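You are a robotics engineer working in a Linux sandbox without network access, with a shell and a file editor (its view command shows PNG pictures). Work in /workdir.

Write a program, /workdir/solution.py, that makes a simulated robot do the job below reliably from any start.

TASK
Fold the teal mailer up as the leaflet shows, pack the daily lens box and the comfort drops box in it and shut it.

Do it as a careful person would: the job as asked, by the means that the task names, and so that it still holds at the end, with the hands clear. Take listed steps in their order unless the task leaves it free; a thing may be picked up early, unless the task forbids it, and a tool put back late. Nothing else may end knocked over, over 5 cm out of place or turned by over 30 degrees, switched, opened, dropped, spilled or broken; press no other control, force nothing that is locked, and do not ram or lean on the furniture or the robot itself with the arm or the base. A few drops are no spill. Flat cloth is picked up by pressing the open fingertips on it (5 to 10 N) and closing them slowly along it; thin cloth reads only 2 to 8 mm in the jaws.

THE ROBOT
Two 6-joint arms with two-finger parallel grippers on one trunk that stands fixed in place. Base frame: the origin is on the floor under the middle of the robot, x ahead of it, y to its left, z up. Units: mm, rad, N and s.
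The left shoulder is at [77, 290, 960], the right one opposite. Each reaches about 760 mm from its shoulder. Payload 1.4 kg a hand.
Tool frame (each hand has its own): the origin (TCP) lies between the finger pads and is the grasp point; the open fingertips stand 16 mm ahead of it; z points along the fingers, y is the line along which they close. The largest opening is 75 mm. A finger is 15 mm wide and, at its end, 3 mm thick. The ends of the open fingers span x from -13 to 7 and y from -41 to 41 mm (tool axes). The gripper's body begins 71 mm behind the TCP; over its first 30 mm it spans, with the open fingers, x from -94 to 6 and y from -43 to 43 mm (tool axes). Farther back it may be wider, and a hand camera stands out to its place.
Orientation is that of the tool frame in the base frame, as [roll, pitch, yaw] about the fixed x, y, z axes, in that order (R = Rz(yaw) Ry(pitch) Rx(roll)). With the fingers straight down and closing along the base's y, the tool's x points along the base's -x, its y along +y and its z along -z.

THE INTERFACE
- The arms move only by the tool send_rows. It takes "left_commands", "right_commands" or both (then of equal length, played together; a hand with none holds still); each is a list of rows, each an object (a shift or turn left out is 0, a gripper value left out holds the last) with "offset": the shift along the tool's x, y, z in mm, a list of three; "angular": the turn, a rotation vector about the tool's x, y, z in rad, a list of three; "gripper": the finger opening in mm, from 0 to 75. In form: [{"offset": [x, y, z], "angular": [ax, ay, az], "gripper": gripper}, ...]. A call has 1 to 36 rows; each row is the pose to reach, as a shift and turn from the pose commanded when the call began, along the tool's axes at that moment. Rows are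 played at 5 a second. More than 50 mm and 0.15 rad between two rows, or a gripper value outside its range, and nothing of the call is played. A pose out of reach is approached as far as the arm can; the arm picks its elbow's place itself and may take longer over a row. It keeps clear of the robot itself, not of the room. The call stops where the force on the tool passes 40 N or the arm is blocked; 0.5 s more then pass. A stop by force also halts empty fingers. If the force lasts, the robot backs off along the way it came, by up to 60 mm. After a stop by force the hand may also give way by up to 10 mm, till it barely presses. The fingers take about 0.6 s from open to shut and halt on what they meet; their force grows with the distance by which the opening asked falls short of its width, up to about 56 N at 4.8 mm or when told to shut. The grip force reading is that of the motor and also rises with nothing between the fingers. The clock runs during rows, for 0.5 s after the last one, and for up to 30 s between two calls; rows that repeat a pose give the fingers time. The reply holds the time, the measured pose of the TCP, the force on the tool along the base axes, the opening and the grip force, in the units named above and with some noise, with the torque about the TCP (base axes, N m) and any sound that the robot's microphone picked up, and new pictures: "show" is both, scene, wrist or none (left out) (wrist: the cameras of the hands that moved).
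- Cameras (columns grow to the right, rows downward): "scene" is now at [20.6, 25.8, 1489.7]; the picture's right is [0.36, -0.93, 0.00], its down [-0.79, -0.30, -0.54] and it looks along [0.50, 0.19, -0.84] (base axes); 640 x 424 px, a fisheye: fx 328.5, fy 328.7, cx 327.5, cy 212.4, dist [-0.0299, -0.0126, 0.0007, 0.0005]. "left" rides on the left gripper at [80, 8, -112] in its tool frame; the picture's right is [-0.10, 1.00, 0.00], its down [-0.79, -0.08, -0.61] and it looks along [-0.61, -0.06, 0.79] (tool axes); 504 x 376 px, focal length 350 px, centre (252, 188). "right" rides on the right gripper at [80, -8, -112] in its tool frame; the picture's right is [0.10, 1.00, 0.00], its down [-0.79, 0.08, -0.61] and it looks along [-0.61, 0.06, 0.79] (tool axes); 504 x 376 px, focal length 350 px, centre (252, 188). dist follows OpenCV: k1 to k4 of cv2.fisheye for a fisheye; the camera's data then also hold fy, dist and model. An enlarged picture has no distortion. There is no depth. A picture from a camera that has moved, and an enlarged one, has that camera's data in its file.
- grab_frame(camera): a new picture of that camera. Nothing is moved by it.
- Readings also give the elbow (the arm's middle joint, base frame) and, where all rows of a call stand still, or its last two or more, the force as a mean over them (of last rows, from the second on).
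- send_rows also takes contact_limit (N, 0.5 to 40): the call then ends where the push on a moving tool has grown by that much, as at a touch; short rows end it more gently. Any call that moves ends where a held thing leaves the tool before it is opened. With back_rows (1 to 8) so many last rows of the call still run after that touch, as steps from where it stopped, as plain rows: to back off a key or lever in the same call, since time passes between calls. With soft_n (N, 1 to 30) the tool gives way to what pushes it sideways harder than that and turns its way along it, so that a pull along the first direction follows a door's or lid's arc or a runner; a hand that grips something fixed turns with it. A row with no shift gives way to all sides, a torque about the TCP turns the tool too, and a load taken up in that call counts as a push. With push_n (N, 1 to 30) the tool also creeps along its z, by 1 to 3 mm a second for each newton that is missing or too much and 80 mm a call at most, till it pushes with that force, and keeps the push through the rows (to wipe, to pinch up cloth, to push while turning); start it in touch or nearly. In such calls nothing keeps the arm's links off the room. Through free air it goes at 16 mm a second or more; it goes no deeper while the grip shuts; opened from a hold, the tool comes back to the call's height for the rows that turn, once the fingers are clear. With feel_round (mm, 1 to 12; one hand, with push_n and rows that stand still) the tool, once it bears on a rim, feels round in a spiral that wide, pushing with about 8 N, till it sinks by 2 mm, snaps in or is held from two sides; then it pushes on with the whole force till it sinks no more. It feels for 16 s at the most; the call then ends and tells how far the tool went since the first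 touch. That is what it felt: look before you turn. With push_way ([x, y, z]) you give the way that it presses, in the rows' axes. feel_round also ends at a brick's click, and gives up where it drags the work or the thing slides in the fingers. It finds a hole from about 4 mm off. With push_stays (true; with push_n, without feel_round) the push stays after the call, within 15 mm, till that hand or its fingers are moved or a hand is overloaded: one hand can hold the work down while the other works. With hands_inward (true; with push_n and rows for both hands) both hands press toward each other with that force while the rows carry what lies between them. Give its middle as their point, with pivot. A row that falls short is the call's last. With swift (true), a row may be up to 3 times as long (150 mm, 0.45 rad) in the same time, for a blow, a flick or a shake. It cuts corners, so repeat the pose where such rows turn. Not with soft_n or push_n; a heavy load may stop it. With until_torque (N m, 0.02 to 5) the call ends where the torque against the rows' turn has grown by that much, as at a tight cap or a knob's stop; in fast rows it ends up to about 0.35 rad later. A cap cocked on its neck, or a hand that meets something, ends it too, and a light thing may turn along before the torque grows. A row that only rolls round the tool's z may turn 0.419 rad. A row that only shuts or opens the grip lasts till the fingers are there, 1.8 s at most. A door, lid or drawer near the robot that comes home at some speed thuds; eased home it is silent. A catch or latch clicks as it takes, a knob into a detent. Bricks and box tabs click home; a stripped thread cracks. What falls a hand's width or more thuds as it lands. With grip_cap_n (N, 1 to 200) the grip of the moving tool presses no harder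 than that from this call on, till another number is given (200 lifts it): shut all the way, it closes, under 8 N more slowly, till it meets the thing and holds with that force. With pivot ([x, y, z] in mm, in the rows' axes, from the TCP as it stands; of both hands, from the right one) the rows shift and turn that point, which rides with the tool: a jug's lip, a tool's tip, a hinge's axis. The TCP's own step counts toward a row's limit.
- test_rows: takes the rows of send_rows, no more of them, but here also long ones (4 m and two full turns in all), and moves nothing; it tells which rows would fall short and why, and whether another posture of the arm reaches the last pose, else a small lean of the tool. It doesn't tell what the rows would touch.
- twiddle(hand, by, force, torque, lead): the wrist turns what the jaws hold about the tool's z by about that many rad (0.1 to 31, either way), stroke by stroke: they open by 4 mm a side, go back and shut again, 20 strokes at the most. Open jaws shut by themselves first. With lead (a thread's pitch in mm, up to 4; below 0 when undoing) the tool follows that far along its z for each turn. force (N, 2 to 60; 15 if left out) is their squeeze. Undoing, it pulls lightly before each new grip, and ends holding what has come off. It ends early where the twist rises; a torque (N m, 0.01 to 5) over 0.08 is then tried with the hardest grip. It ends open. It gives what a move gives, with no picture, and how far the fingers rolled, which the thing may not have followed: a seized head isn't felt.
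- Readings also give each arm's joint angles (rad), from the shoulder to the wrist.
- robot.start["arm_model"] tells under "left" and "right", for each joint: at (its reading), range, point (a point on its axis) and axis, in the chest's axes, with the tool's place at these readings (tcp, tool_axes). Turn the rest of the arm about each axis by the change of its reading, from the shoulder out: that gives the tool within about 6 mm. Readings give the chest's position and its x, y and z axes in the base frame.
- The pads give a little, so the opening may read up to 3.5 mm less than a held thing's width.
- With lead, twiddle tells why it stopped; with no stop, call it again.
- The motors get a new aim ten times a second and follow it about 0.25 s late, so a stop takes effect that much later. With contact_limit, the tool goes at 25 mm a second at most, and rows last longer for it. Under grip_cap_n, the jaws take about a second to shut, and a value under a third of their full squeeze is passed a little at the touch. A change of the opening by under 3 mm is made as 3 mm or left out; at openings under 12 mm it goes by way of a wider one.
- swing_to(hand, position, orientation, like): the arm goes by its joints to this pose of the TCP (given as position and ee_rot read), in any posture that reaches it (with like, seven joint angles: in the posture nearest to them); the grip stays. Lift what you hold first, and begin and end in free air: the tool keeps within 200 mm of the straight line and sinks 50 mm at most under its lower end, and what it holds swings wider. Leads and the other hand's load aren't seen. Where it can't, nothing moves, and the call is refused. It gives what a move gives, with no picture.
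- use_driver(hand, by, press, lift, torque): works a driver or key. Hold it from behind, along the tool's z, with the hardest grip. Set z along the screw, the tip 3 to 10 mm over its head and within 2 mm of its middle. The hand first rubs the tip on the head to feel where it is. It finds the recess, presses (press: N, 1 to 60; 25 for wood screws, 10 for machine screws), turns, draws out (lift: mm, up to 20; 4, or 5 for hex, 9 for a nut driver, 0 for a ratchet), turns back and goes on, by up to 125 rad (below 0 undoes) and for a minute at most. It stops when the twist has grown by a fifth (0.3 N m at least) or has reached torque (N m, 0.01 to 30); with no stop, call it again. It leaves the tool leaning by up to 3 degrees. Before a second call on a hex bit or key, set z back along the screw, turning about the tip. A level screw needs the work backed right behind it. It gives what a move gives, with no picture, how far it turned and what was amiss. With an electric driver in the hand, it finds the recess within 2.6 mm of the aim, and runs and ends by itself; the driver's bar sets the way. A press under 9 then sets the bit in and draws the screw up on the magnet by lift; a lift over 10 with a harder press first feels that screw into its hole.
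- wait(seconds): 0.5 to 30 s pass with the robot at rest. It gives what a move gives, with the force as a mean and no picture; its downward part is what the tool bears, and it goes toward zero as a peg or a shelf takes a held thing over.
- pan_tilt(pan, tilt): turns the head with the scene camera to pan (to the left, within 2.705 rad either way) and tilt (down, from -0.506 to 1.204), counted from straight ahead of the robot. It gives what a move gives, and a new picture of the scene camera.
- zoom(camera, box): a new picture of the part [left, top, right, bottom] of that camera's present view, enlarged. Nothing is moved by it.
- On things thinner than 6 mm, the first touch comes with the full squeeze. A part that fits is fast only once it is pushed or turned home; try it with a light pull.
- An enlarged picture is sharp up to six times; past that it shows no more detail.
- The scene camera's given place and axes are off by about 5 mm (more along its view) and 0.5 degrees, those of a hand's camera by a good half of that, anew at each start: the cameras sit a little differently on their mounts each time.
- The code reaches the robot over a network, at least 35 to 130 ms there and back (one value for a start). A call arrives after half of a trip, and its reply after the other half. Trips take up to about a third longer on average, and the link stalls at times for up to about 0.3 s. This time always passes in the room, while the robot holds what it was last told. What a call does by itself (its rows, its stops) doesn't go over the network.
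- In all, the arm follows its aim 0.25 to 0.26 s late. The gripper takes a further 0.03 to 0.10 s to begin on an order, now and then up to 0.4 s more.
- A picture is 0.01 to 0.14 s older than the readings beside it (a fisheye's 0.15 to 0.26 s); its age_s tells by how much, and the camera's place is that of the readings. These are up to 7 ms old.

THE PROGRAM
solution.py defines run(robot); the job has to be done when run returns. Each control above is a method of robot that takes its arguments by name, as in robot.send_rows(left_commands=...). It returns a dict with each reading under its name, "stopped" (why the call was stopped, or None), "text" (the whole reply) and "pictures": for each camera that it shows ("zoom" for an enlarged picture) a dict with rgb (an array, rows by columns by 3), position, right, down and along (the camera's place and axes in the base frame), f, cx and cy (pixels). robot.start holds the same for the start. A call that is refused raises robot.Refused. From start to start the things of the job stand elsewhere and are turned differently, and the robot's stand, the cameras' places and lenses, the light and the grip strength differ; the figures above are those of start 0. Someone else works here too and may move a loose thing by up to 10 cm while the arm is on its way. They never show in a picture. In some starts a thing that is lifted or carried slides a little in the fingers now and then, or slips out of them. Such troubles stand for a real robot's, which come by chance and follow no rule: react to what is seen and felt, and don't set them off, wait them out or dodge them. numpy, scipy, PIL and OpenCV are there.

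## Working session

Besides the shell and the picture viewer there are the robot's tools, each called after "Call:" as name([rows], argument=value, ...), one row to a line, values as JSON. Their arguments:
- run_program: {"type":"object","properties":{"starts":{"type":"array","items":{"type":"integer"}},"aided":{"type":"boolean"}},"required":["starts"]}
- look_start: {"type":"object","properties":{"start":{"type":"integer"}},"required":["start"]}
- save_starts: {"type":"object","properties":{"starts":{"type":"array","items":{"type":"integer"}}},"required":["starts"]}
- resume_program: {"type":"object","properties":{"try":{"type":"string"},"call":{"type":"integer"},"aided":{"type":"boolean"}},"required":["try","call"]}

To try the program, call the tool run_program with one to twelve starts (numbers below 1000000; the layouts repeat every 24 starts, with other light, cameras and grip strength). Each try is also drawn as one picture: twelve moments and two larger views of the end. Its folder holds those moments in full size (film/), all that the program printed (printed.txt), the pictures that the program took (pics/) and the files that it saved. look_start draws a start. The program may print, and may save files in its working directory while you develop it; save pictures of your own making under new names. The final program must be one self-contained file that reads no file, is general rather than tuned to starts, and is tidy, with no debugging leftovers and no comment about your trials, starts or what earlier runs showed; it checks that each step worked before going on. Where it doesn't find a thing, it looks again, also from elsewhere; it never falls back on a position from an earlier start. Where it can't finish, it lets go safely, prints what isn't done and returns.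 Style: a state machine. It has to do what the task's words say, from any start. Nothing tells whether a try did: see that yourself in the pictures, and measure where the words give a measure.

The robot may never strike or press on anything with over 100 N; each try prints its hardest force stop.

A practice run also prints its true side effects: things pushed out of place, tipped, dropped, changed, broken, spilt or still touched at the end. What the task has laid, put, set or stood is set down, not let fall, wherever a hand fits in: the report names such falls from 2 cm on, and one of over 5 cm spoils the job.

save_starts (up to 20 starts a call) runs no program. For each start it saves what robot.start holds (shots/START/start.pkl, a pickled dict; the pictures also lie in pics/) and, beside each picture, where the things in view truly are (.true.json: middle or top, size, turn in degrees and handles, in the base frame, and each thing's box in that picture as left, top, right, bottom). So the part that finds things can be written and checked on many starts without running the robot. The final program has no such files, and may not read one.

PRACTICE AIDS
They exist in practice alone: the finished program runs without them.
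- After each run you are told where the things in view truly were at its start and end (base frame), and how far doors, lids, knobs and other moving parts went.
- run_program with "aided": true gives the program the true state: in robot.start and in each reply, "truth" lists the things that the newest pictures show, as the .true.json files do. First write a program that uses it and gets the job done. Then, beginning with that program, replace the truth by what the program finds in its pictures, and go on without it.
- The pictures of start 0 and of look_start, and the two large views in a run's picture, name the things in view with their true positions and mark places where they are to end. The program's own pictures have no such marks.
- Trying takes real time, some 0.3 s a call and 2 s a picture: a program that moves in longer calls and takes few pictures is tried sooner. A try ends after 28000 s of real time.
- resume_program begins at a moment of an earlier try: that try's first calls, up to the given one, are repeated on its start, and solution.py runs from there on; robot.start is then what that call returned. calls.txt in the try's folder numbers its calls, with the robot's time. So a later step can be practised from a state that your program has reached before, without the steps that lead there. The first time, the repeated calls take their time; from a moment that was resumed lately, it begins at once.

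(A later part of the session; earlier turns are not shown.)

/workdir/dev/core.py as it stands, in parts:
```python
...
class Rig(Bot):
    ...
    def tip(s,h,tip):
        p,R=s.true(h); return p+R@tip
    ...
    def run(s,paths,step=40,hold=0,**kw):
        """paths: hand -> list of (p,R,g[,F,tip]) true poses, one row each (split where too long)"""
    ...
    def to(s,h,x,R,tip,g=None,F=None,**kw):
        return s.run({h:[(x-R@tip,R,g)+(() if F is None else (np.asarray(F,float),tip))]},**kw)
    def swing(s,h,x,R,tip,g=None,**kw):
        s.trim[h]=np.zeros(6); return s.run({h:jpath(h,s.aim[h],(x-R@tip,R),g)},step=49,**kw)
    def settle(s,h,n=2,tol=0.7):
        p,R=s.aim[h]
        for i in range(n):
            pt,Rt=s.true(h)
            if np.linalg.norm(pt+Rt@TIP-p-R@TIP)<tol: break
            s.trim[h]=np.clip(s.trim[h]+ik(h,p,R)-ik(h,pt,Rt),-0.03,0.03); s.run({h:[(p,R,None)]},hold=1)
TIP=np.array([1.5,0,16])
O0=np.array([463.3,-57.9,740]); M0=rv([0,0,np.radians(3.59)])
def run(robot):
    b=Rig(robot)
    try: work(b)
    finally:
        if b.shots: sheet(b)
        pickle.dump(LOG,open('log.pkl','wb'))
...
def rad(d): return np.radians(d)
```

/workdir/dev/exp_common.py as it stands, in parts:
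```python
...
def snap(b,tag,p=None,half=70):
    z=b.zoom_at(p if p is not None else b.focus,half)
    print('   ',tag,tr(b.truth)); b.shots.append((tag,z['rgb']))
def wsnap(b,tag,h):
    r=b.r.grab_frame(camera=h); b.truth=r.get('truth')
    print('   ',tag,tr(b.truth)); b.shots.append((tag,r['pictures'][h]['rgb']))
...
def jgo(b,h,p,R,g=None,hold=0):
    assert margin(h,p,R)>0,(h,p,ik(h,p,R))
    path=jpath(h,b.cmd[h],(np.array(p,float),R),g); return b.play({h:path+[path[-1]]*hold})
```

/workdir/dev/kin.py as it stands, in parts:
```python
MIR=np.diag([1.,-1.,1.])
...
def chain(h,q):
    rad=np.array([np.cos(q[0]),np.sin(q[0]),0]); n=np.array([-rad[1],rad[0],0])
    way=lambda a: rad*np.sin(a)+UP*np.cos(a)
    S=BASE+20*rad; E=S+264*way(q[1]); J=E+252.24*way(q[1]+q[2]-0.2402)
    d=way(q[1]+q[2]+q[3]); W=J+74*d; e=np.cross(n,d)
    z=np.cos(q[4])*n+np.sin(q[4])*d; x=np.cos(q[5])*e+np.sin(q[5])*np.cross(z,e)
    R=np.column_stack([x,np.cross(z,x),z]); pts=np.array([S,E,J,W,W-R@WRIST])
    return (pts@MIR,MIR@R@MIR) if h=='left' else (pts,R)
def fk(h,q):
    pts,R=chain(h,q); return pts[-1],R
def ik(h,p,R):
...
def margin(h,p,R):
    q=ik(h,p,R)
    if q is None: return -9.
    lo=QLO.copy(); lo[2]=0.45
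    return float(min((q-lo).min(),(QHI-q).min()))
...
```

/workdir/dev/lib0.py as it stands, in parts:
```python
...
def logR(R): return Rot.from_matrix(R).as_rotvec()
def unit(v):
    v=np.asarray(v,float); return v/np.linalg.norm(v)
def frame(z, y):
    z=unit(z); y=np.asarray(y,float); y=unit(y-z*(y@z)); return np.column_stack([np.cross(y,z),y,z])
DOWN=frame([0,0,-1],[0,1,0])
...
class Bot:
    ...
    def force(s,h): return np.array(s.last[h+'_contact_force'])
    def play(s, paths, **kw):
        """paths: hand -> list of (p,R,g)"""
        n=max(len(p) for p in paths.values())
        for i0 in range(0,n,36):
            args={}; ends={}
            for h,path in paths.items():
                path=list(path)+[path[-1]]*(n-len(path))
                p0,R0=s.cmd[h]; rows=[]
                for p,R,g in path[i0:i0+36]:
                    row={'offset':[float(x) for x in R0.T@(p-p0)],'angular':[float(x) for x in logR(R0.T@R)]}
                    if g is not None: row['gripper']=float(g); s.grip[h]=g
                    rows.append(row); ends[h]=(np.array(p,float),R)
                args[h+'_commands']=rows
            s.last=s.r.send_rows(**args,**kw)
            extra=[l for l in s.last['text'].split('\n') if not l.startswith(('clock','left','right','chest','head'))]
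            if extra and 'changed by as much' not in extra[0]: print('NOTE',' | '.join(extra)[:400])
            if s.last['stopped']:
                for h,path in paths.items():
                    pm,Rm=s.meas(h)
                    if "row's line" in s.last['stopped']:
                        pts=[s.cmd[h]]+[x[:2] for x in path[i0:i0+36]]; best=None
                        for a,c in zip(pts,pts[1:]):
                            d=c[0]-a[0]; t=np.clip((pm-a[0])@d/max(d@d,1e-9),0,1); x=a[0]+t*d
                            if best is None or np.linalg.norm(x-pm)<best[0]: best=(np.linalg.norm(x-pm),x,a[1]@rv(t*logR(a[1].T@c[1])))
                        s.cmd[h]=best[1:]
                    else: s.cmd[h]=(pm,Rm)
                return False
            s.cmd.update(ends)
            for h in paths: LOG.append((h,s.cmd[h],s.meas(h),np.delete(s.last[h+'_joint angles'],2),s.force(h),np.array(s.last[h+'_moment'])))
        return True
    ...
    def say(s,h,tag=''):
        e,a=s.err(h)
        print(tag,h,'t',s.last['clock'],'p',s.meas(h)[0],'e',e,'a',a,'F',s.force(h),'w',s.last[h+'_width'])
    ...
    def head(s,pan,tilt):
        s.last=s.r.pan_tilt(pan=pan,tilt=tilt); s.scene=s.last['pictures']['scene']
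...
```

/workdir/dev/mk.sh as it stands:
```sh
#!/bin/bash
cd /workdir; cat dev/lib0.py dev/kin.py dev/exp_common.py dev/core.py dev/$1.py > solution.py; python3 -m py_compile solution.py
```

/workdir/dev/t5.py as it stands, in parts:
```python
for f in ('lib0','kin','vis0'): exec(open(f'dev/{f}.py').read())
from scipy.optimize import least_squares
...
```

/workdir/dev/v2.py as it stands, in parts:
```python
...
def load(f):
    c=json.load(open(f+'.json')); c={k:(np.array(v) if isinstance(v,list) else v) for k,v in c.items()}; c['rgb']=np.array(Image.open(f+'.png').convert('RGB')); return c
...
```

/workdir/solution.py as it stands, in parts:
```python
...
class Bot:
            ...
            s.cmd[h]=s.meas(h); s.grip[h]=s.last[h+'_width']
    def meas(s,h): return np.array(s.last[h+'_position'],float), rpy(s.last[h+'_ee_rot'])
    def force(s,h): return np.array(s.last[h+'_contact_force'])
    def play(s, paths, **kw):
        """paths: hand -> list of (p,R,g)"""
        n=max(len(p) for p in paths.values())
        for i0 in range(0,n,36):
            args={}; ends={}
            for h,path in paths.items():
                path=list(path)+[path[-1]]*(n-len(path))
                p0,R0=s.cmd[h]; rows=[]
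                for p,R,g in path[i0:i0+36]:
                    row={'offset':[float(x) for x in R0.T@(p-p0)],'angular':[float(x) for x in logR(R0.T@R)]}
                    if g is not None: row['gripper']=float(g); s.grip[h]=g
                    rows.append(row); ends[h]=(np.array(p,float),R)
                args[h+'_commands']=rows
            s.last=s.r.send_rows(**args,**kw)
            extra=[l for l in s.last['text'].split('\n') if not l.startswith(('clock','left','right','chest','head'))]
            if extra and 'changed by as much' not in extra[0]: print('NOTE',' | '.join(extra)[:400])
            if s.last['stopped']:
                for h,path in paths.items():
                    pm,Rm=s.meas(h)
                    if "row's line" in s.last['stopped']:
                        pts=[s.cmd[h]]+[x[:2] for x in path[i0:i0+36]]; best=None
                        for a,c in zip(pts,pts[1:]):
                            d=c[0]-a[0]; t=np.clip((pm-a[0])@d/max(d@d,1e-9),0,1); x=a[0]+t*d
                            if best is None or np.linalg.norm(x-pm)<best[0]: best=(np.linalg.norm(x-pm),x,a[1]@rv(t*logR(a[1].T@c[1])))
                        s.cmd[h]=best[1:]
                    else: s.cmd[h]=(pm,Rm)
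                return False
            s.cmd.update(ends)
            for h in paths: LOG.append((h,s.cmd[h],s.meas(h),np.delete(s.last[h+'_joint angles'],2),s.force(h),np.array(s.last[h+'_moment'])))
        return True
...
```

Call:
run_program(starts=[0], aided=true)

```text
start 0: the program ran to its end; ended at 28 s after 28 calls; force stops 0; side effects: order mailer is still touched; picture: runs/011_start0/film.png
truly, at the start (base frame, mm): teal mailer middle [461.0, -58.0, 741.0], turned -86.0 degrees; daily lens box middle [450.0, 282.0, 750.0], turned 140.0 degrees; teal mailer inside top [465.0, -57.0, 743.0], turned -86.0 degrees; comfort drops box middle [468.0, -362.0, 749.0], turned -164.0 degrees; teal mailer left front ear middle [370.0, 45.0, 741.0], turned to -0.0 degrees (shut 90.0, open 0.0); teal mailer left inner wall middle [448.0, 131.0, 741.0], turned to 0.0 degrees (shut 90.0, open 0.0); teal mailer left wall top middle [450.0, 97.0, 741.0], turned to 0.0 degrees (shut 90.0, open 0.0); teal mailer left outer wall middle [453.0, 62.0, 741.0], turned to -0.0 degrees (shut 90.0, open 0.0); teal mailer front wall middle [376.0, -63.0, 741.0], turned to 0.0 degrees (shut 90.0, open 0.0); teal mailer left back ear middle [537.0, 56.0, 741.0], turned to 0.0 degrees (shut 90.0, open 0.0); mailing box middle [617.0, -518.0, 770.0], turned 155.0 degrees; teal mailer back wall middle [546.0, -52.0, 741.0], turned to -0.0 degrees (shut 90.0, open 0.0); teal mailer right front ear middle [384.0, -172.0, 741.0], turned to -0.0 degrees (shut 90.0, open 0.0); teal mailer left lid wing middle [623.0, 53.0, 741.0], turned to 0.0 degrees (shut 90.0, open 0.0); teal mailer right inner wall middle [473.0, -246.0, 741.0], turned to 0.0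 degrees (shut 90.0, open 0.0); teal mailer right outer wall middle [469.0, -177.0, 741.0], turned to -0.0 degrees (shut 90.0, open 0.0)
truly, at the end (base frame, mm): teal mailer middle [464.0, -58.0, 741.0], turned -86.0 degrees; daily lens box middle [450.0, 282.0, 750.0], turned 140.0 degrees; teal mailer inside top [468.0, -57.0, 743.0], turned -86.0 degrees; teal mailer back wall middle [549.0, -51.0, 742.0], turned to 0.0 degrees (shut 90.0, open 0.0); teal mailer front wall middle [379.0, -64.0, 742.0], turned to 0.1 degrees (shut 90.0, open 0.0); teal mailer right back ear middle [556.0, -159.0, 742.0], turned to 0.0 degrees (shut 90.0, open 0.0); teal mailer right outer wall middle [473.0, -177.0, 742.0], turned to 0.0 degrees (shut 90.0, open 0.0); teal mailer right front ear middle [389.0, -173.0, 742.0], turned to 0.0 degrees (shut 90.0, open 0.0); teal mailer left back ear middle [539.0, 57.0, 742.0], turned to 0.0 degrees (shut 90.0, open 0.0); teal mailer left outer wall middle [455.0, 62.0, 742.0], turned to 0.0 degrees (shut 90.0, open 0.0); teal mailer lid middle [633.0, -44.0, 742.0], turned to -0.0 degrees (shut 90.0, open 0.0); teal mailer left front ear middle [372.0, 44.0, 742.0], turned to 0.0 degrees (shut 90.0, open 0.0); teal mailer right wall top middle [476.0, -212.0, 742.0], turned to -0.0 degrees (shut 90.0, open 0.0); teal mailer right lid wing middle [641.0, -144.0, 742.0], turned to 0.0 degrees (shut 90.0, open 0.0); teal mailer left wall top middle [452.0, 97.0, 742.0], turned to 0.0 degrees (shut 90.0, open 0.0); teal mailer left lid wing middle [625.0, 56.0, 742.0], turned to 0.0 degrees (shut 90.0, open 0.0)
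truly, parts that move: teal mailer left front ear turns from 90 (shut) to 0 (open) degrees: -0 at the start, -0 to -0 on the way, 0 at the end; teal mailer left inner wall turns from 90 (shut) to 0 (open) degrees: 0 at the start, 0 to 0 on the way, 0 at the end; teal mailer left wall top turns from 90 (shut) to 0 (open) degrees: 0 at the start, 0 to 0 on the way, 0 at the end; teal mailer left outer wall turns from 90 (shut) to 0 (open) degrees: -0 at the start, -0 to -0 on the way, 0 at the end; teal mailer front wall turns from 90 (shut) to 0 (open) degrees: 0 at the start, 0 to 11.3 on the way, 0.1 at the end; teal mailer left back ear turns from 90 (shut) to 0 (open) degrees: 0 at the start, 0 to 0 on the way, 0 at the end; teal mailer back wall turns from 90 (shut) to 0 (open) degrees: -0 at the start, -0 to -0 on the way, 0 at the end; teal mailer right front ear turns from 90 (shut) to 0 (open) degrees: -0 at the start, -0 to -0 on the way, 0 at the end
 left t 8.1 p [496.2 -61.6 757.6] e [  5.8 -20.9  23.8] a [-6.9 -0.7 -0.9] F [ 1.1 -0.3 17.7] w 0.0
[ 29.  -17.6  -1.1]
above [-121.1  -21.9    4.3]
down [-120.4  -22.1    1. ] [-3.8 -1.1 10.6]
[4, 0, -1] [-114.6  -23.3    1.2] [-8.2 -1.3  7.1]
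[6, 0, -1] [-113.2  -23.3    1.5] [-4.2  3.2  6.7]
    pushed M[461.0, -58.0, 741.0] y-86.0 t0
3 [-112.5  -23.     2.8] [-115.9  -22.     3.7] [-4.9  0.7 -1.8]
    lift3 M[461.0, -58.0, 741.0] y-86.0 t0
8 [-109.7  -23.7    5.2] [-115.4  -22.     9.1] [-5.2  0.2 -3.8]
    lift8 M[464.0, -58.0, 741.0] y-86.0 t0 F=2
20 [-108.4  -23.6   15.6] [-112.3  -22.    21.7] [-5.5 -0.9 -5.2]
    lift20 M[464.0, -58.0, 742.0] y-86.0 t0 F=11
35 [-76.6 -15.5  32.9] [-104.8  -22.    36.1] [ 0.4  0.6 -2.1]
    lift35 M[464.0, -58.0, 741.0] y-86.0 t0
50 [-75.1 -17.1  36.6] [-93.9 -22.   48. ] [-0.5  0.2 -1.8]
    lift50 M[464.0, -58.0, 741.0] y-86.0 t0
70 [-75.1 -17.2  36.7] [-75.2 -22.   58.8] [ 0.   0.  -1.7]
    lift70 M[464.0, -58.0, 741.0] y-86.0 t0
90 [-75.  -17.1  36.8] [-54.  -22.   62.5] [-0.5 -0.1 -1. ]
    lift90 M[464.0, -58.0, 741.0] y-86.0 t0
    free M[464.0, -58.0, 741.0] y-86.0 t0
    free M[464.0, -58.0, 741.0] y-86.0 t0
```

View /workdir/runs/011_start0/sheet.png

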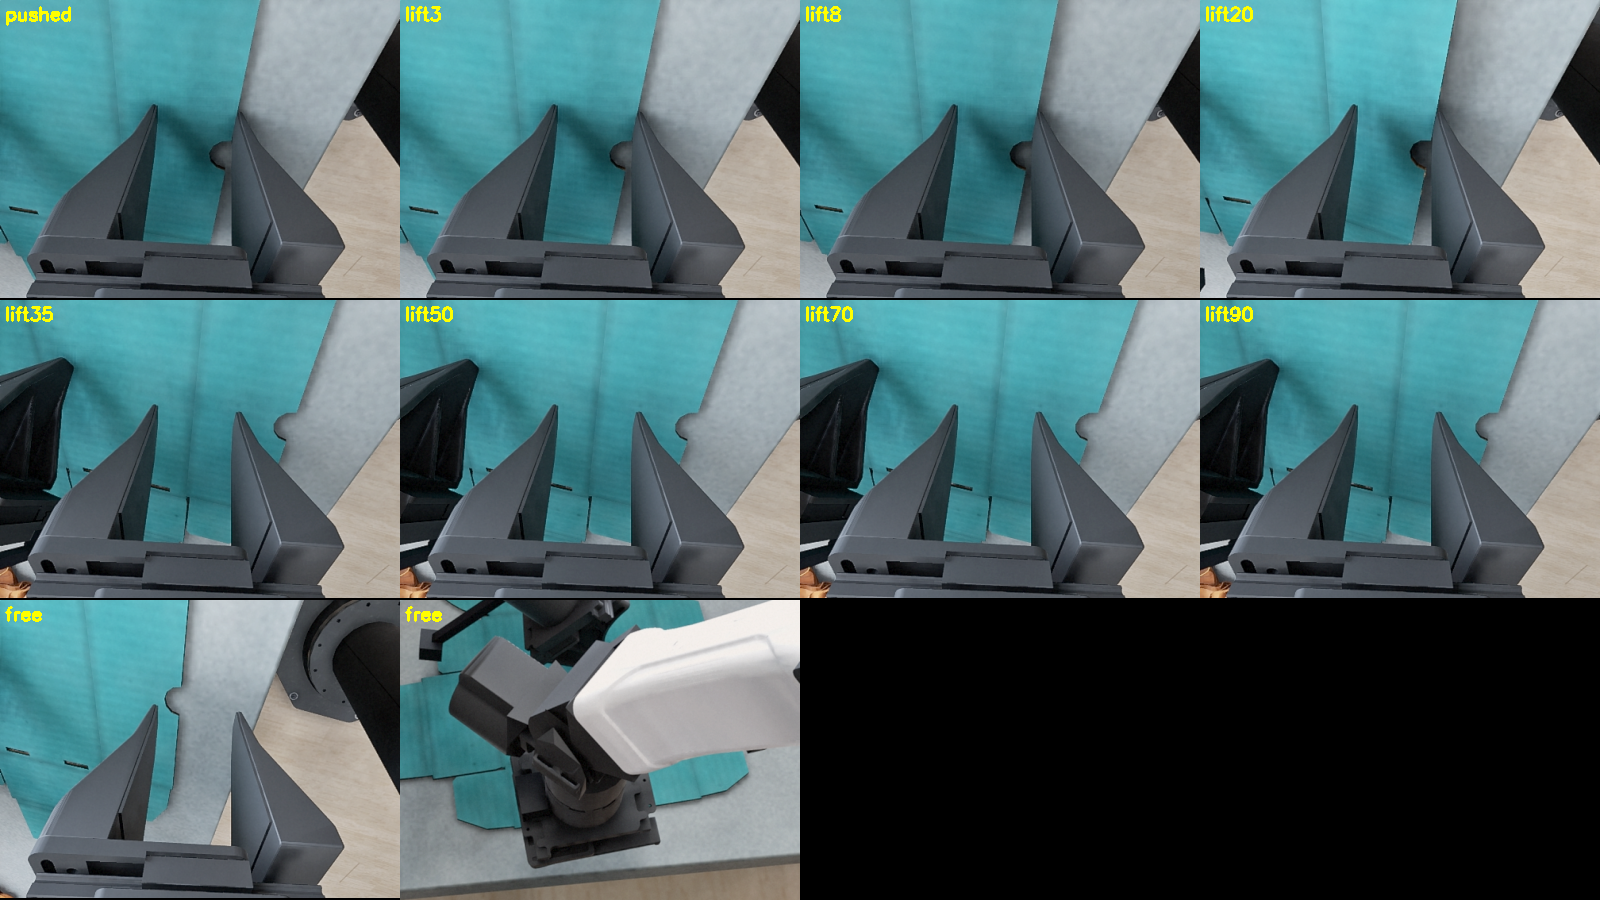

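```bash
cd /workdir; python3 - <<'EOF'
s=open('dev/lib0.py').read()
s=s.replace("""if not l.startswith(('clock','left','right','chest','head'))]""","""if not l.startswith(('clock','left_','right_','chest','head','left joints allow','right joints allow'))]""")
s=s.replace("""            if s.last['stopped']:
""","""            ex={k:v for k,v in s.last.items() if k not in s.r.start and 'joints allow' not in k and k!='truth'}
            if ex: print('EXTRA',str(ex)[:300])
            if s.last['stopped']:
""")
open('dev/lib0.py','w').write(s)
EOF
cat > dev/e5.py <<'EOF'
def work(b):
    o,M=O0,M0; W=lambda u,v,z: o+M@np.array([u,v,z]); U,V=M[:,0],M[:,1]
    b.head(-0.1,1.1); b.focus=W(-60,0,10); v=-22; uh=140
    Rl=frame(-V*0.6+0.2*U-UP,U+0*V)
    b.swing('left',W(uh,v,30),Rl,TIP,0); b.to('left',W(uh,v,3),Rl,TIP,step=10); b.to('left',W(uh,v,3),Rl,TIP,F=-UP*18-U*2,step=10,hold=1); b.say('left'); print(M.T@(b.tip('left',TIP)-o))
    h='right'; t=rad(7); R=frame(U*np.sin(t)-UP*np.cos(t),-U); tip=np.array([1.5,20,16])
    T=lambda: M.T@(b.tip(h,tip)-o)
    b.swing(h,W(-121,v,20),R,tip,40); b.to(h,W(-121,v,5),R,tip,step=10); b.settle(h); print('above',T())
    b.to(h,W(-121,v,1),R,tip,hold=1); print('down',T(),b.force(h))
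    b.to(h,W(-116,v,0.5),R,tip,F=M@[10,0,-1],step=5,hold=1); print(T(),b.force(h))
    def way(th):
        a=np.radians(th); x=np.array([-54,v,1.5])+62*np.array([-np.cos(a),0,np.sin(a)])-[0,0,1]; F=10*np.array([np.cos(a),0,-np.sin(a)])+2*np.array([np.sin(a),0,np.cos(a)])
        return (W(*x)-R@tip,R,None,M@F,tip)
    b.run({h:[way(th) for th in range(0,61,6)]}); print(T(),b.force(h))
    wsnap(b,'lift',h)
    b.to(h,b.tip(h,tip)-U*50+UP*10,R,tip); wsnap(b,'free',h); snap(b,'free')
    b.r.wait(seconds=10); snap(b,'later')
EOF
dev/mk.sh e5
```

```text
(no output)
```

Call:
run_program(starts=[0], aided=true)

```text
start 0: the program crashed; ended at 1 s after 1 calls; force stops 0; side effects: none; picture: runs/012_start0/film.png
truly, at the start (base frame, mm): teal mailer middle [461.0, -58.0, 741.0], turned -86.0 degrees; daily lens box middle [450.0, 282.0, 750.0], turned 140.0 degrees; teal mailer inside top [465.0, -57.0, 743.0], turned -86.0 degrees; comfort drops box middle [468.0, -362.0, 749.0], turned -164.0 degrees; teal mailer left front ear middle [370.0, 45.0, 741.0], turned to -0.0 degrees (shut 90.0, open 0.0); teal mailer left inner wall middle [448.0, 131.0, 741.0], turned to 0.0 degrees (shut 90.0, open 0.0); teal mailer left wall top middle [450.0, 97.0, 741.0], turned to 0.0 degrees (shut 90.0, open 0.0); teal mailer left outer wall middle [453.0, 62.0, 741.0], turned to -0.0 degrees (shut 90.0, open 0.0); teal mailer front wall middle [376.0, -63.0, 741.0], turned to 0.0 degrees (shut 90.0, open 0.0); teal mailer left back ear middle [537.0, 56.0, 741.0], turned to 0.0 degrees (shut 90.0, open 0.0); mailing box middle [617.0, -518.0, 770.0], turned 155.0 degrees; teal mailer back wall middle [546.0, -52.0, 741.0], turned to -0.0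 degrees (shut 90.0, open 0.0); teal mailer right front ear middle [384.0, -172.0, 741.0], turned to -0.0 degrees (shut 90.0, open 0.0); teal mailer left lid wing middle [623.0, 53.0, 741.0], turned to 0.0 degrees (shut 90.0, open 0.0); teal mailer right inner wall middle [473.0, -246.0, 741.0], turned to 0.0 degrees (shut 90.0, open 0.0); teal mailer right outer wall middle [469.0, -177.0, 741.0], turned to -0.0 degrees (shut 90.0, open 0.0)
truly, at the end (base frame, mm): teal mailer middle [461.0, -58.0, 741.0], turned -86.0 degrees; daily lens box middle [450.0, 282.0, 750.0], turned 140.0 degrees; teal mailer inside top [465.0, -57.0, 743.0], turned -86.0 degrees; comfort drops box middle [468.0, -362.0, 749.0], turned -164.0 degrees; teal mailer left front ear middle [370.0, 45.0, 741.0], turned to -0.0 degrees (shut 90.0, open 0.0); teal mailer left inner wall middle [448.0, 131.0, 741.0], turned to 0.0 degrees (shut 90.0, open 0.0); teal mailer left wall top middle [450.0, 97.0, 741.0], turned to 0.0 degrees (shut 90.0, open 0.0); teal mailer left outer wall middle [453.0, 62.0, 741.0], turned to -0.0 degrees (shut 90.0, open 0.0); teal mailer front wall middle [376.0, -63.0, 741.0], turned to 0.0 degrees (shut 90.0, open 0.0); teal mailer left back ear middle [537.0, 56.0, 741.0], turned to 0.0 degrees (shut 90.0, open 0.0); mailing box middle [617.0, -518.0, 770.0], turned 155.0 degrees; teal mailer back wall middle [546.0, -52.0, 741.0], turned to -0.0 degrees (shut 90.0, open 0.0); teal mailer right front ear middle [384.0, -172.0, 741.0], turned to -0.0 degrees (shut 90.0, open 0.0); teal mailer left lid wing middle [623.0, 53.0, 741.0], turned to 0.0 degrees (shut 90.0, open 0.0); teal mailer right inner wall middle [473.0, -246.0, 741.0], turned to 0.0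 degrees (shut 90.0, open 0.0); teal mailer right outer wall middle [469.0, -177.0, 741.0], turned to -0.0 degrees (shut 90.0, open 0.0)
truly, parts that move: teal mailer left front ear turns from 90 (shut) to 0 (open) degrees: -0 at the start, -0 to -0 on the way, -0 at the end; teal mailer left inner wall turns from 90 (shut) to 0 (open) degrees: 0 at the start, 0 to 0 on the way, 0 at the end; teal mailer left wall top turns from 90 (shut) to 0 (open) degrees: 0 at the start, 0 to 0 on the way, 0 at the end; teal mailer left outer wall turns from 90 (shut) to 0 (open) degrees: -0 at the start, -0 to -0 on the way, -0 at the end; teal mailer front wall turns from 90 (shut) to 0 (open) degrees: 0 at the start, 0 to 0 on the way, 0 at the end; teal mailer left back ear turns from 90 (shut) to 0 (open) degrees: 0 at the start, 0 to 0 on the way, 0 at the end; teal mailer back wall turns from 90 (shut) to 0 (open) degrees: -0 at the start, -0 to -0 on the way, -0 at the end; teal mailer right front ear turns from 90 (shut) to 0 (open) degrees: -0 at the start, -0 to -0 on the way, -0 at the end
Traceback (most recent call last):
  File "solution.py", line 207, in run
    try: work(b)
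         ~~~~^^^
  File "solution.py", line 217, in work
    b.swing('left',W(uh,v,30),Rl,TIP,0); b.to('left',W(uh,v,3),Rl,TIP,step=10); b.to('left',W(uh,v,3),Rl,TIP,F=-UP*18-U*2,step=10,hold=1); b.say('left'); print(M.T@(b.tip('left',TIP)-o))
    ~~~~~~~^^^^^^^^^^^^^^^^^^^^^^^^^^^^
  File "solution.py", line 196, in swing
    s.trim[h]=np.zeros(6); return s.run({h:jpath(h,s.aim[h],(x-R@tip,R),g)},step=49,**kw)
                                           ~~~~~^^^^^^^^^^^^^^^^^^^^^^^^^^
  File "solution.py", line 117, in jpath
    fine=[fk(h,qa+(qb-qa)*t) for t in np.linspace(0,1,21)]
                   ~~^~~
TypeError: unsupported operand type(s) for -: 'NoneType' and 'float'
```

```bash
cd /workdir; cat > dev/mock.py <<'EOF'
import sys,pickle,numpy as np,copy,os,io,contextlib
os.chdir('/tmp'); ns={}; exec(open('/workdir/solution.py').read(),ns)
from scipy.spatial.transform import Rotation as Rot
class Mock:
    Refused=RuntimeError
    def __init__(s,n):
        s.start=pickle.load(open(f'/workdir/shots/{n}/start.pkl','rb')); s.start['truth']=[]; s.st=copy.deepcopy(s.start); s.n=0; s.t=0
        s.st['pictures']['zoom']=s.st['pictures']['left']; s.st['text']=''
    def rep(s): s.n+=1; s.st['clock']=round(s.t,1); return dict(s.st,pictures=s.st['pictures']) if 0 else dict(s.st)
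    def send_rows(s,left_commands=None,right_commands=None,**kw):
        for h,rows in (('left',left_commands),('right',right_commands)):
            if not rows: continue
            assert len(rows)<=36; p=np.array(s.st[h+'_position']); R=ns['rpy'](s.st[h+'_ee_rot']); pp,pR=p,R
            for r in rows:
                p1=p+R@r['offset']; R1=R@ns['rv'](r['angular'])
                assert np.linalg.norm(p1-pp)<=50 and np.linalg.norm(ns['logR'](pR.T@R1))<=0.15
                assert ns['margin'](h,p1,R1)>-0.2,(h,p1,ns['ik'](h,p1,R1)); pp,pR=p1,R1
                if 'gripper' in r: s.st[h+'_width']=r['gripper']
            s.st[h+'_position']=list(p1); s.st[h+'_ee_rot']=list(Rot.from_matrix(R1).as_euler('xyz')); s.st[h+'_joint angles']=list(np.insert(ns['ik'](h,p1,R1),2,0))
        s.t+=0.5+0.2*len(rows); return s.rep()
    def __getattr__(s,k): return lambda **kw: s.rep()
m=Mock(int(sys.argv[1]) if len(sys.argv)>1 else 0)
with contextlib.redirect_stdout(io.StringIO()): ns['run'](m)
print('mock ok',m.n,'calls',round(m.t),'s')
EOF
sed -i 's/uh=140/uh=105/; s/Rl=frame(-V\*0.6+0.2\*U-UP,U+0\*V)/Rl=frame(-V*0.8+0.5*U-UP,V+U)/' dev/e5.py; echo 'python3 dev/mock.py 2>&1 | tail -5' >> dev/mk.sh; dev/mk.sh e5
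```

```text
  File "<string>", line 33, in play
  File "/workdir/dev/mock.py", line 20, in send_rows
    s.t+=0.5+0.2*len(rows); return s.rep()
                 ~~~^^^^^^
TypeError: object of type 'NoneType' has no len()
```

```bash
cd /workdir; sed -i 's/0.2\*len(rows)/0.2*len(left_commands or right_commands)/' dev/mock.py; dev/mk.sh e5
```

```text
mock ok 15 calls 18 s
```

Call:
run_program(starts=[0], aided=true)

```text
start 0: the program ran to its end; ended at 32 s after 17 calls; force stops 1, the hardest at 47 N; side effects: order mailer front is still touched; order mailer back is still touched; picture: runs/013_start0/film.png
truly, at the start (base frame, mm): teal mailer middle [461.0, -58.0, 741.0], turned -86.0 degrees; daily lens box middle [450.0, 282.0, 750.0], turned 140.0 degrees; teal mailer inside top [465.0, -57.0, 743.0], turned -86.0 degrees; comfort drops box middle [468.0, -362.0, 749.0], turned -164.0 degrees; teal mailer left front ear middle [370.0, 45.0, 741.0], turned to -0.0 degrees (shut 90.0, open 0.0); teal mailer left inner wall middle [448.0, 131.0, 741.0], turned to 0.0 degrees (shut 90.0, open 0.0); teal mailer left wall top middle [450.0, 97.0, 741.0], turned to 0.0 degrees (shut 90.0, open 0.0); teal mailer left outer wall middle [453.0, 62.0, 741.0], turned to -0.0 degrees (shut 90.0, open 0.0); teal mailer front wall middle [376.0, -63.0, 741.0], turned to 0.0 degrees (shut 90.0, open 0.0); teal mailer left back ear middle [537.0, 56.0, 741.0], turned to 0.0 degrees (shut 90.0, open 0.0); mailing box middle [617.0, -518.0, 770.0], turned 155.0 degrees; teal mailer back wall middle [546.0, -52.0, 741.0], turned to -0.0 degrees (shut 90.0, open 0.0); teal mailer right front ear middle [384.0, -172.0, 741.0], turned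 to -0.0 degrees (shut 90.0, open 0.0); teal mailer left lid wing middle [623.0, 53.0, 741.0], turned to 0.0 degrees (shut 90.0, open 0.0); teal mailer right inner wall middle [473.0, -246.0, 741.0], turned to 0.0 degrees (shut 90.0, open 0.0); teal mailer right outer wall middle [469.0, -177.0, 741.0], turned to -0.0 degrees (shut 90.0, open 0.0)
truly, at the end (base frame, mm): teal mailer middle [463.0, -59.0, 742.0], turned -86.0 degrees; daily lens box middle [450.0, 282.0, 750.0], turned 140.0 degrees; teal mailer inside top [467.0, -59.0, 743.0], turned -86.0 degrees; teal mailer back wall middle [549.0, -53.0, 741.0], turned to 0.2 degrees (shut 90.0, open 0.0); teal mailer front wall middle [378.0, -66.0, 742.0], turned to -0.0 degrees (shut 90.0, open 0.0); teal mailer lid middle [632.0, -47.0, 742.0], turned to 0.0 degrees (shut 90.0, open 0.0); teal mailer right front ear middle [387.0, -174.0, 742.0], turned to 0.0 degrees (shut 90.0, open 0.0); teal mailer right back ear middle [555.0, -162.0, 742.0], turned to 0.0 degrees (shut 90.0, open 0.0); teal mailer right lid wing middle [640.0, -147.0, 742.0], turned to 0.0 degrees (shut 90.0, open 0.0); teal mailer left back ear middle [539.0, 55.0, 742.0], turned to 0.0 degrees (shut 90.0, open 0.0); teal mailer left lid wing middle [625.0, 53.0, 742.0], turned to 0.0 degrees (shut 90.0, open 0.0); teal mailer left front ear middle [371.0, 43.0, 742.0], turned to 0.0 degrees (shut 90.0, open 0.0); teal mailer right outer wall middle [472.0, -179.0, 742.0], turned to 0.0 degrees (shut 90.0, open 0.0); teal mailer tuck flap middle [712.0, -41.0, 742.0], turned to -0.0 degrees (shut 90.0, open 0.0); teal mailer left outer wall middle [454.0, 60.0, 742.0], turned to 0.0 degrees (shut 90.0, open 0.0); teal mailer right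 wall top middle [475.0, -214.0, 742.0], turned to -0.0 degrees (shut 90.0, open 0.0)
truly, parts that move: teal mailer left front ear turns from 90 (shut) to 0 (open) degrees: -0 at the start, -0 to -0 on the way, 0 at the end; teal mailer left inner wall turns from 90 (shut) to 0 (open) degrees: 0 at the start, 0 to 0 on the way, 0 at the end; teal mailer left wall top turns from 90 (shut) to 0 (open) degrees: 0 at the start, 0 to 0 on the way, -0 at the end; teal mailer left outer wall turns from 90 (shut) to 0 (open) degrees: -0 at the start, -0 to -0 on the way, 0 at the end; teal mailer front wall turns from 90 (shut) to 0 (open) degrees: 0 at the start, 0 to 0 on the way, -0 at the end; teal mailer left back ear turns from 90 (shut) to 0 (open) degrees: 0 at the start, 0 to 0 on the way, 0 at the end; teal mailer back wall turns from 90 (shut) to 0 (open) degrees: -0 at the start, -0 to 0.3 on the way, 0.2 at the end; teal mailer right front ear turns from 90 (shut) to 0 (open) degrees: -0 at the start, -0 to -0 on the way, 0 at the end
 left t 7.8 p [557.3 -57.8 749.3] e [ 39.5 -30.4  38.6] a [-7.8 -9.3 -0.4] F [-3.6  4.2 23.3] w 0.0
[ 96.6 -17.9  -7.2]
above [-120.2  -22.2    4.1]
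down [-119.7  -22.8    1.4] [-1.6 -0.3  3.4]
NOTE right hand out of reach, approached as far as the arm can: row 11 (row 11: the arm would meet the other arm; short by 4.0 mm and 0.017 rad)
EXTRA {'right hand out of reach, approached as far as the arm can': 'row 11 (row 11: the arm would meet the other arm; short by 4.0 mm and 0.017 rad)'}
[-110.8  -23.7    2.4] [-8.5  0.5  2.6]
NOTE right hand out of reach, approached as far as the arm can: row 2 (row 2: the arm would meet the other arm; short by 7.0 mm and 0.0 rad)
EXTRA {'right hand out of reach, approached as far as the arm can': 'row 2 (row 2: the arm would meet the other arm; short by 7.0 mm and 0.0 rad)'}
[-110.   -24.5    2.9] [-11.8  -1.7   0.2]
    lift M[463.0, -59.0, 742.0] y-86.0 t0
NOTE stops so far: 1, the hardest at 47 N | stopped in row 3 (right hand): the force on the tool passed its limit at 47 N (the readings are from after the stop); the commanded pose is now the measured one
EXTRA {'stops so far': '1, the hardest at 47 N', 'stopped in row 3 (right hand)': 'the force on the tool passed its limit at 47 N (the readings are from after the stop); the commanded pose is now the measured one'}
    free M[463.0, -59.0, 742.0] y-86.0 t0
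    free M[463.0, -59.0, 742.0] y-86.0 t0
    later M[463.0, -59.0, 742.0] y-86.0 t0
```

```bash
cd /workdir; ls runs/013_start0/film; python3 -c "
from PIL import Image
import glob
f=sorted(glob.glob('runs/013_start0/film/*'))[6]
im=Image.open(f); print(im.size); im.resize((1280,848),Image.LANCZOS).save('pics/g.png')"
```

```text
00_0s.png
01_1s.png
02_1s.png
03_8s.png
04_8s.png
05_13s.png
06_13s.png
07_19s.png
08_19s.png
09_32s.png
10_32s.png
11_32s.png
(640, 400)
```

View /workdir/pics/g.png

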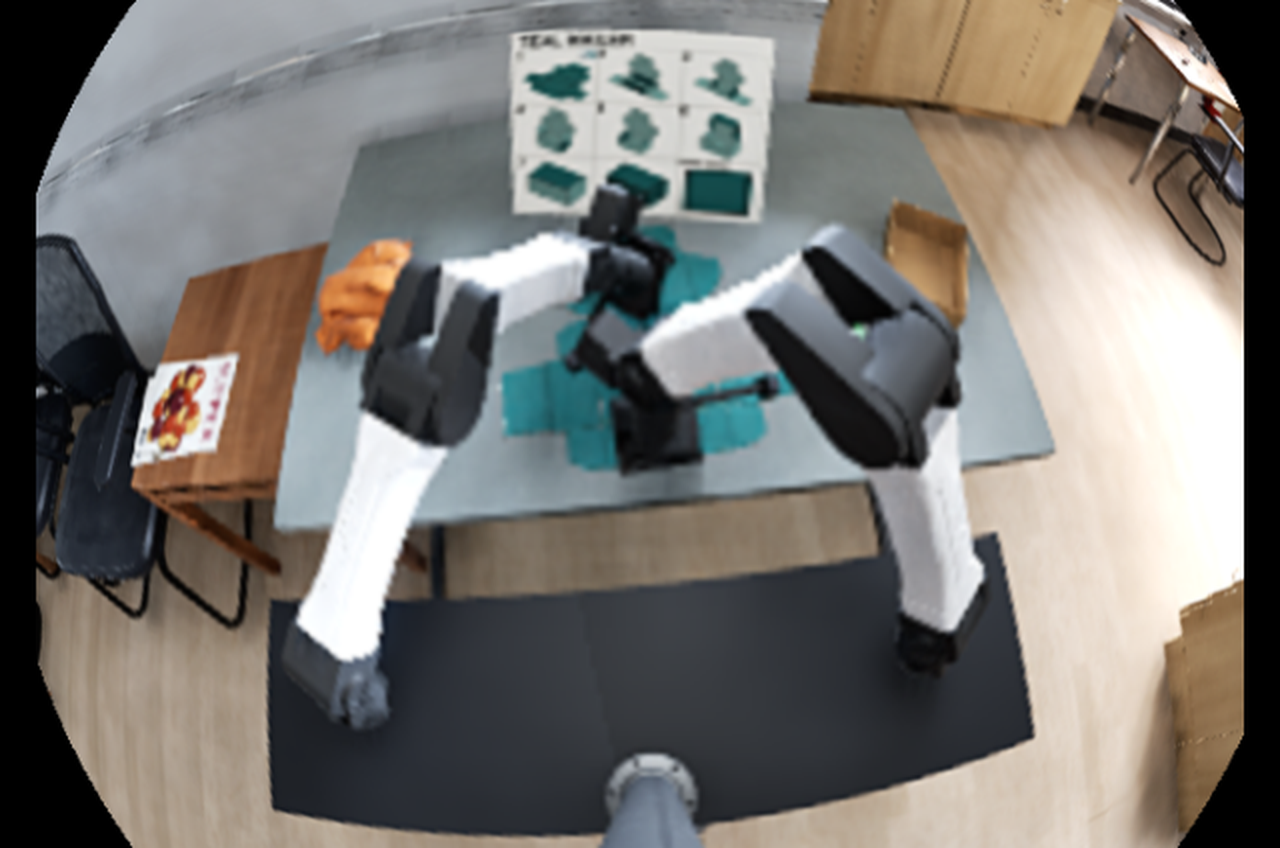

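```bash
cd /workdir; cat > dev/e6.py <<'EOF'
import re
def work(b):
    rng=np.random.default_rng(3); out=[]
    jgo(b,'left',[300,330,950],DOWN,10); jgo(b,'right',[300,-330,950],DOWN,10)
    def rows(h,poses):
        p0,R0=b.cmd[h]; return [{'offset':[float(x) for x in R0.T@(p-p0)],'angular':[float(x) for x in logR(R0.T@R)]} for p,R in poses]
    def rand(h,c):
        sg=1 if h=='left' else -1
        while True:
            z=unit([rng.uniform(-0.5,1.2),-sg*rng.uniform(-0.3,1.5),-1]); a=rng.uniform(-np.pi,np.pi)
            R=frame(z,[np.cos(a),np.sin(a),0]); p=c+rng.uniform(-1,1,3)*[90,40,40]
            far=p+np.array([rng.uniform(-60,60),sg*170,rng.uniform(0,40)])
            if min(margin(h,p,R),margin(h,far,R),margin(h,(p+far)/2,R))>0.1: return p,far,R
    t0=time.time()
    for i in range(260):
        a,m=(('left','right'),('right','left'))[i%2]; c=np.array([410,0,800.])
        pa,_,Ra=rand(a,c+[0,30 if a=='left' else -30,0]); pm,far,Rm=rand(m,c)
        def jp(h,p,R,n):
            qa,qb=ik(h,*b.cmd[h]),ik(h,p,R); return [fk(h,qa+(qb-qa)*k/n) for k in range(1,n+1)]
        A=jp(a,pa,Ra,4)+[(pa,Ra)]*8; Mv=jp(m,far,Rm,4)+[(far+(pm-far)*k/8,Rm) for k in range(1,9)]
        try: r=b.r.test_rows(**{a+'_commands':rows(a,A),m+'_commands':rows(m,Mv)}); txt=r['text']
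        except b.r.Refused as e: txt='REFUSED '+str(e)
        out.append((a,m,A,Mv,txt))
        if i<3: print(txt)
        if time.time()-t0>900: break
    print(len(out),time.time()-t0)
    pickle.dump(out,open('probe.pkl','wb'))
EOF
dev/mk.sh e6
```

```text
mock ok 262 calls 4 s
```

Call:
run_program(starts=[0], aided=true)

```text
start 0: the program ran to its end; ended at 29 s after 262 calls; force stops 0; side effects: none; picture: runs/014_start0/film.png
truly, at the start (base frame, mm): teal mailer middle [461.0, -58.0, 741.0], turned -86.0 degrees; daily lens box middle [450.0, 282.0, 750.0], turned 140.0 degrees; teal mailer inside top [465.0, -57.0, 743.0], turned -86.0 degrees; comfort drops box middle [468.0, -362.0, 749.0], turned -164.0 degrees; teal mailer left front ear middle [370.0, 45.0, 741.0], turned to -0.0 degrees (shut 90.0, open 0.0); teal mailer left inner wall middle [448.0, 131.0, 741.0], turned to 0.0 degrees (shut 90.0, open 0.0); teal mailer left wall top middle [450.0, 97.0, 741.0], turned to 0.0 degrees (shut 90.0, open 0.0); teal mailer left outer wall middle [453.0, 62.0, 741.0], turned to -0.0 degrees (shut 90.0, open 0.0); teal mailer front wall middle [376.0, -63.0, 741.0], turned to 0.0 degrees (shut 90.0, open 0.0); teal mailer left back ear middle [537.0, 56.0, 741.0], turned to 0.0 degrees (shut 90.0, open 0.0); mailing box middle [617.0, -518.0, 770.0], turned 155.0 degrees; teal mailer back wall middle [546.0, -52.0, 741.0], turned to -0.0 degrees (shut 90.0, open 0.0); teal mailer right front ear middle [384.0, -172.0, 741.0], turned to -0.0 degrees (shut 90.0, open 0.0); teal mailer left lid wing middle [623.0, 53.0, 741.0], turned to 0.0 degrees (shut 90.0, open 0.0); teal mailer right inner wall middle [473.0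, -246.0, 741.0], turned to 0.0 degrees (shut 90.0, open 0.0); teal mailer right outer wall middle [469.0, -177.0, 741.0], turned to -0.0 degrees (shut 90.0, open 0.0)
truly, at the end (base frame, mm): teal mailer middle [461.0, -58.0, 741.0], turned -86.0 degrees; daily lens box middle [450.0, 282.0, 750.0], turned 140.0 degrees; teal mailer inside top [465.0, -57.0, 743.0], turned -86.0 degrees; comfort drops box middle [468.0, -362.0, 749.0], turned -164.0 degrees; teal mailer right front ear middle [384.0, -172.0, 741.0], turned to -0.0 degrees (shut 90.0, open 0.0); teal mailer right inner wall middle [473.0, -246.0, 741.0], turned to 0.0 degrees (shut 90.0, open 0.0); teal mailer right wall top middle [471.0, -212.0, 741.0], turned to 0.0 degrees (shut 90.0, open 0.0); teal mailer right outer wall middle [469.0, -177.0, 741.0], turned to -0.0 degrees (shut 90.0, open 0.0); teal mailer left inner wall middle [448.0, 131.0, 741.0], turned to 0.0 degrees (shut 90.0, open 0.0); teal mailer front wall middle [376.0, -63.0, 741.0], turned to 0.0 degrees (shut 90.0, open 0.0); teal mailer left wall top middle [450.0, 97.0, 741.0], turned to 0.0 degrees (shut 90.0, open 0.0); teal mailer left front ear middle [370.0, 45.0, 741.0], turned to -0.0 degrees (shut 90.0, open 0.0); teal mailer right back ear middle [552.0, -161.0, 741.0], turned to 0.0 degrees (shut 90.0, open 0.0); teal mailer left outer wall middle [453.0, 62.0, 741.0], turned to -0.0 degrees (shut 90.0, open 0.0); orange t-shirt middle [652.0, 387.0, 768.0], its own corners (two of the hem, then the upper outer ends) [[589.0, 405.0, 742.0], [618.0, 318.0, 742.0], [648.0, 291.0, 741.0], [608.0, 469.0, 741.0]], the middle of its top edge [752.0, 366.0, 742.0], 20% lying open; mailing box middle [617.0, -518.0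, 770.0], turned 155.0 degrees
truly, parts that move: teal mailer left front ear turns from 90 (shut) to 0 (open) degrees: -0 at the start, -0 to -0 on the way, -0 at the end; teal mailer left inner wall turns from 90 (shut) to 0 (open) degrees: 0 at the start, 0 to 0 on the way, 0 at the end; teal mailer left wall top turns from 90 (shut) to 0 (open) degrees: 0 at the start, 0 to 0 on the way, 0 at the end; teal mailer left outer wall turns from 90 (shut) to 0 (open) degrees: -0 at the start, -0 to -0 on the way, -0 at the end; teal mailer front wall turns from 90 (shut) to 0 (open) degrees: 0 at the start, 0 to 0 on the way, 0 at the end; teal mailer left back ear turns from 90 (shut) to 0 (open) degrees: 0 at the start, 0 to 0 on the way, 0 at the end; teal mailer back wall turns from 90 (shut) to 0 (open) degrees: -0 at the start, -0 to -0 on the way, -0 at the end; teal mailer right front ear turns from 90 (shut) to 0 (open) degrees: -0 at the start, -0 to -0 on the way, -0 at the end
right hand would fall short: row 12 (row 12: the arm would meet the other arm; short by 10.0 mm and 0.0 rad; another posture of the arm reaches the last pose)
every row is in reach
right hand would fall short: row 6, 7, 8, 9, 10, 11, 12 (row 6: the arm would meet the other arm; short by 8.0 mm and 0.0 rad; another posture of the arm reaches the last pose)
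260 48.63279366493225
```

```bash
cd /workdir; cat > dev/t7.py <<'EOF'
for f in ('lib0','kin'): exec(open(f'dev/{f}.py').read())
import re
from scipy.optimize import least_squares
out=pickle.load(open('runs/014_start0/probe.pkl','rb')); B=[];FREE=[]
for a,m,A,Mv,txt in out:
    if 'every row' in txt: FREE.append({a:A[-1],m:Mv[-1]}); continue
    g=re.match(m+r' hand would fall short: row (\d+).*?\(row (\d+): the arm would meet the other arm; short by ([\d.]+) mm',txt)
    if not g or a+' hand' in txt: continue
    k=int(g.group(1))
    if k<6: continue
    p,R=Mv[k-1]; d=unit(Mv[-1][0]-Mv[4][0]); B.append({a:A[-1],m:(p-d*float(g.group(3)),R)})
print(len(B),len(FREE))
def frames(h,p,R):
    if h=='left': p,R=MIR@p,MIR@R@MIR
    q=ik('right',p,R); pts,R=chain('right',q); S,E,J,W,P=pts; n=np.array([-np.sin(q[0]),np.cos(q[0]),0]); d=unit(W-J); f=unit(J-E)
    Fs=[(P,R),(W,np.column_stack([np.cross(n,d),n,d])),(J,np.column_stack([np.cross(n,f),n,f]))]
    return [(MIR@o,MIR@X) if h=='left' else (o,X) for o,X in Fs]
# capsules: frame, a, b, radius
CAPS=[(0,[0,0,10],[-5,0,-55],16),(0,[-5,0,5],[-70,0,-58],16),(0,[-5,28,-85],[-80,28,-85],20),(0,[-5,-28,-85],[-80,-28,-85],20),(0,[-44,0,-100],[-44,0,-160],34),(0,[-20,-4,-122],[85,-8,-120],8),(0,[86,-8,-120],[88,-8,-120],17),
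      (1,[0,0,0],[-55,0,0],36),(1,[-30,0,-20],[0,0,-74],32),(1,[0,-15,-74],[0,15,-74],34),(2,[0,0,0],[0,0,-200],36)]
K=np.array([c[0] for c in CAPS]); X0=np.array([list(c[1])+list(c[2])+[c[3]] for c in CAPS],float)
def segd(a,b,c,d):
    t=np.linspace(0,1,7)[:,None,None]; P=a+(b-a)*t   # 7,n,3
    v=d-c; w=P[:,:,None]-c[None,None]; s=np.clip((w*v).sum(-1)/(v*v).sum(-1),0,1)
    return np.linalg.norm(w-s[...,None]*v,axis=-1).min(0)
def dist(X,fr):
    S=[]
    for F in fr:
        o=np.array([F[k][0] for k in K]); Rm=np.array([F[k][1] for k in K])
        S.append((o+np.einsum('nij,nj->ni',Rm,X[:,:3]),o+np.einsum('nij,nj->ni',Rm,X[:,3:6])))
    return np.minimum(segd(*S[0],*S[1]),segd(*S[1],*S[0]).T)-X[:,6][:,None]-X[:,6][None]
FB=[[frames(h,*d[h]) for h in ('left','right')] for d in B]; FF=[[frames(h,*d[h]) for h in ('left','right')] for d in FREE]
def rep(X):
    by={}
    for fr in FB:
        D=dist(X,fr); i,j=np.unravel_index(D.argmin(),D.shape); by.setdefault(tuple(sorted((int(i),int(j)))),[]).append(int(round(D.min())))
    print(dict(sorted(by.items()))); print('free',np.sort([dist(X,fr).min() for fr in FF])[:10])
rep(X0)
def res(x):
    X=x.reshape(-1,7); return np.r_[[dist(X,fr).min() for fr in FB],[min(0,dist(X,fr).min()) for fr in FF],(X-X0).ravel()*0.15]
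X1=X0.copy(); X1[:,6]+=5
r=least_squares(res,X1.ravel(),loss='soft_l1',f_scale=4,max_nfev=25); X=r.x.reshape(-1,7); print(X.round().astype(int).tolist()); rep(X)
EOF
time python3 dev/t7.py
```

```text
65 187
{(0, 1): [-20], (0, 2): [0], (0, 3): [-4], (1, 2): [-7, 1, -23, 7, -18, -7, 2, -14, -24, -22], (1, 3): [-10, -24], (1, 5): [-4], (2, 2): [-24, -16, -31, 7, -26, -1, -12], (2, 3): [-7, -8, -25, -8, -5, -36, -29, -33, -4], (2, 4): [-28, -37], (2, 6): [-1, -13], (2, 7): [-9, 10, -8, 7, -3, -1, -8, 3], (2, 9): [8], (3, 3): [-22], (3, 6): [-20, 1], (3, 7): [2, 4, -8], (4, 6): [-26, -29], (6, 7): [-3, -4, 6, 8, 9], (7, 7): [8, 13, 6, 13, 10], (7, 9): [16, 9]}
free [-36.3 -32.1 -32.1 -30.1 -30.  -29.8 -29.6 -29.2 -28.2 -27.9]
[[-9, -31, 96, -21, 50, -80, 2], [-8, -6, 29, -126, 0, -23, -81], [-53, 53, -95, -97, 85, -73, -18], [-3, -39, -106, -92, -20, -72, 9], [-43, -4, -108, -44, 0, -160, -58], [-19, -9, -101, 95, 8, -127, 3], [95, -23, -120, 96, -8, -112, 9], [5, 6, -12, -64, 2, -4, 36], [-30, 0, -20, 0, 0, -74, 32], [0, -15, -74, -12, 34, -107, 36], [-1, -2, 0, -1, -2, -200, 33]]
{(0, 0): [4, -1, 5, 1], (0, 3): [0, 2], (0, 7): [3], (2, 7): [0, 0, 0], (3, 3): [4, -4, 0], (3, 7): [3, 3, -5, 16, -5, 5, 5], (5, 6): [0], (5, 7): [1, -5, 3, -1, 0, 2, 1], (6, 7): [0, 0], (7, 7): [0, 1, 1, 1, 0, 2, -2, 0, 6, 2, -1, 3, 1, 0, -1, -1, 0, -1, 2, -2, 3, 7, -4, 1, -2, -4, -2, -7], (7, 9): [-12, -2, 3, -1, 1, 7], (9, 9): [-1]}
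free [-7.2 -5.4 -5.3 -2.6 -2.  -1.5 -0.9 -0.9 -0.7 -0.7]
real	1m5.429s
user	1m7.374s
sys	0m0.056s
```

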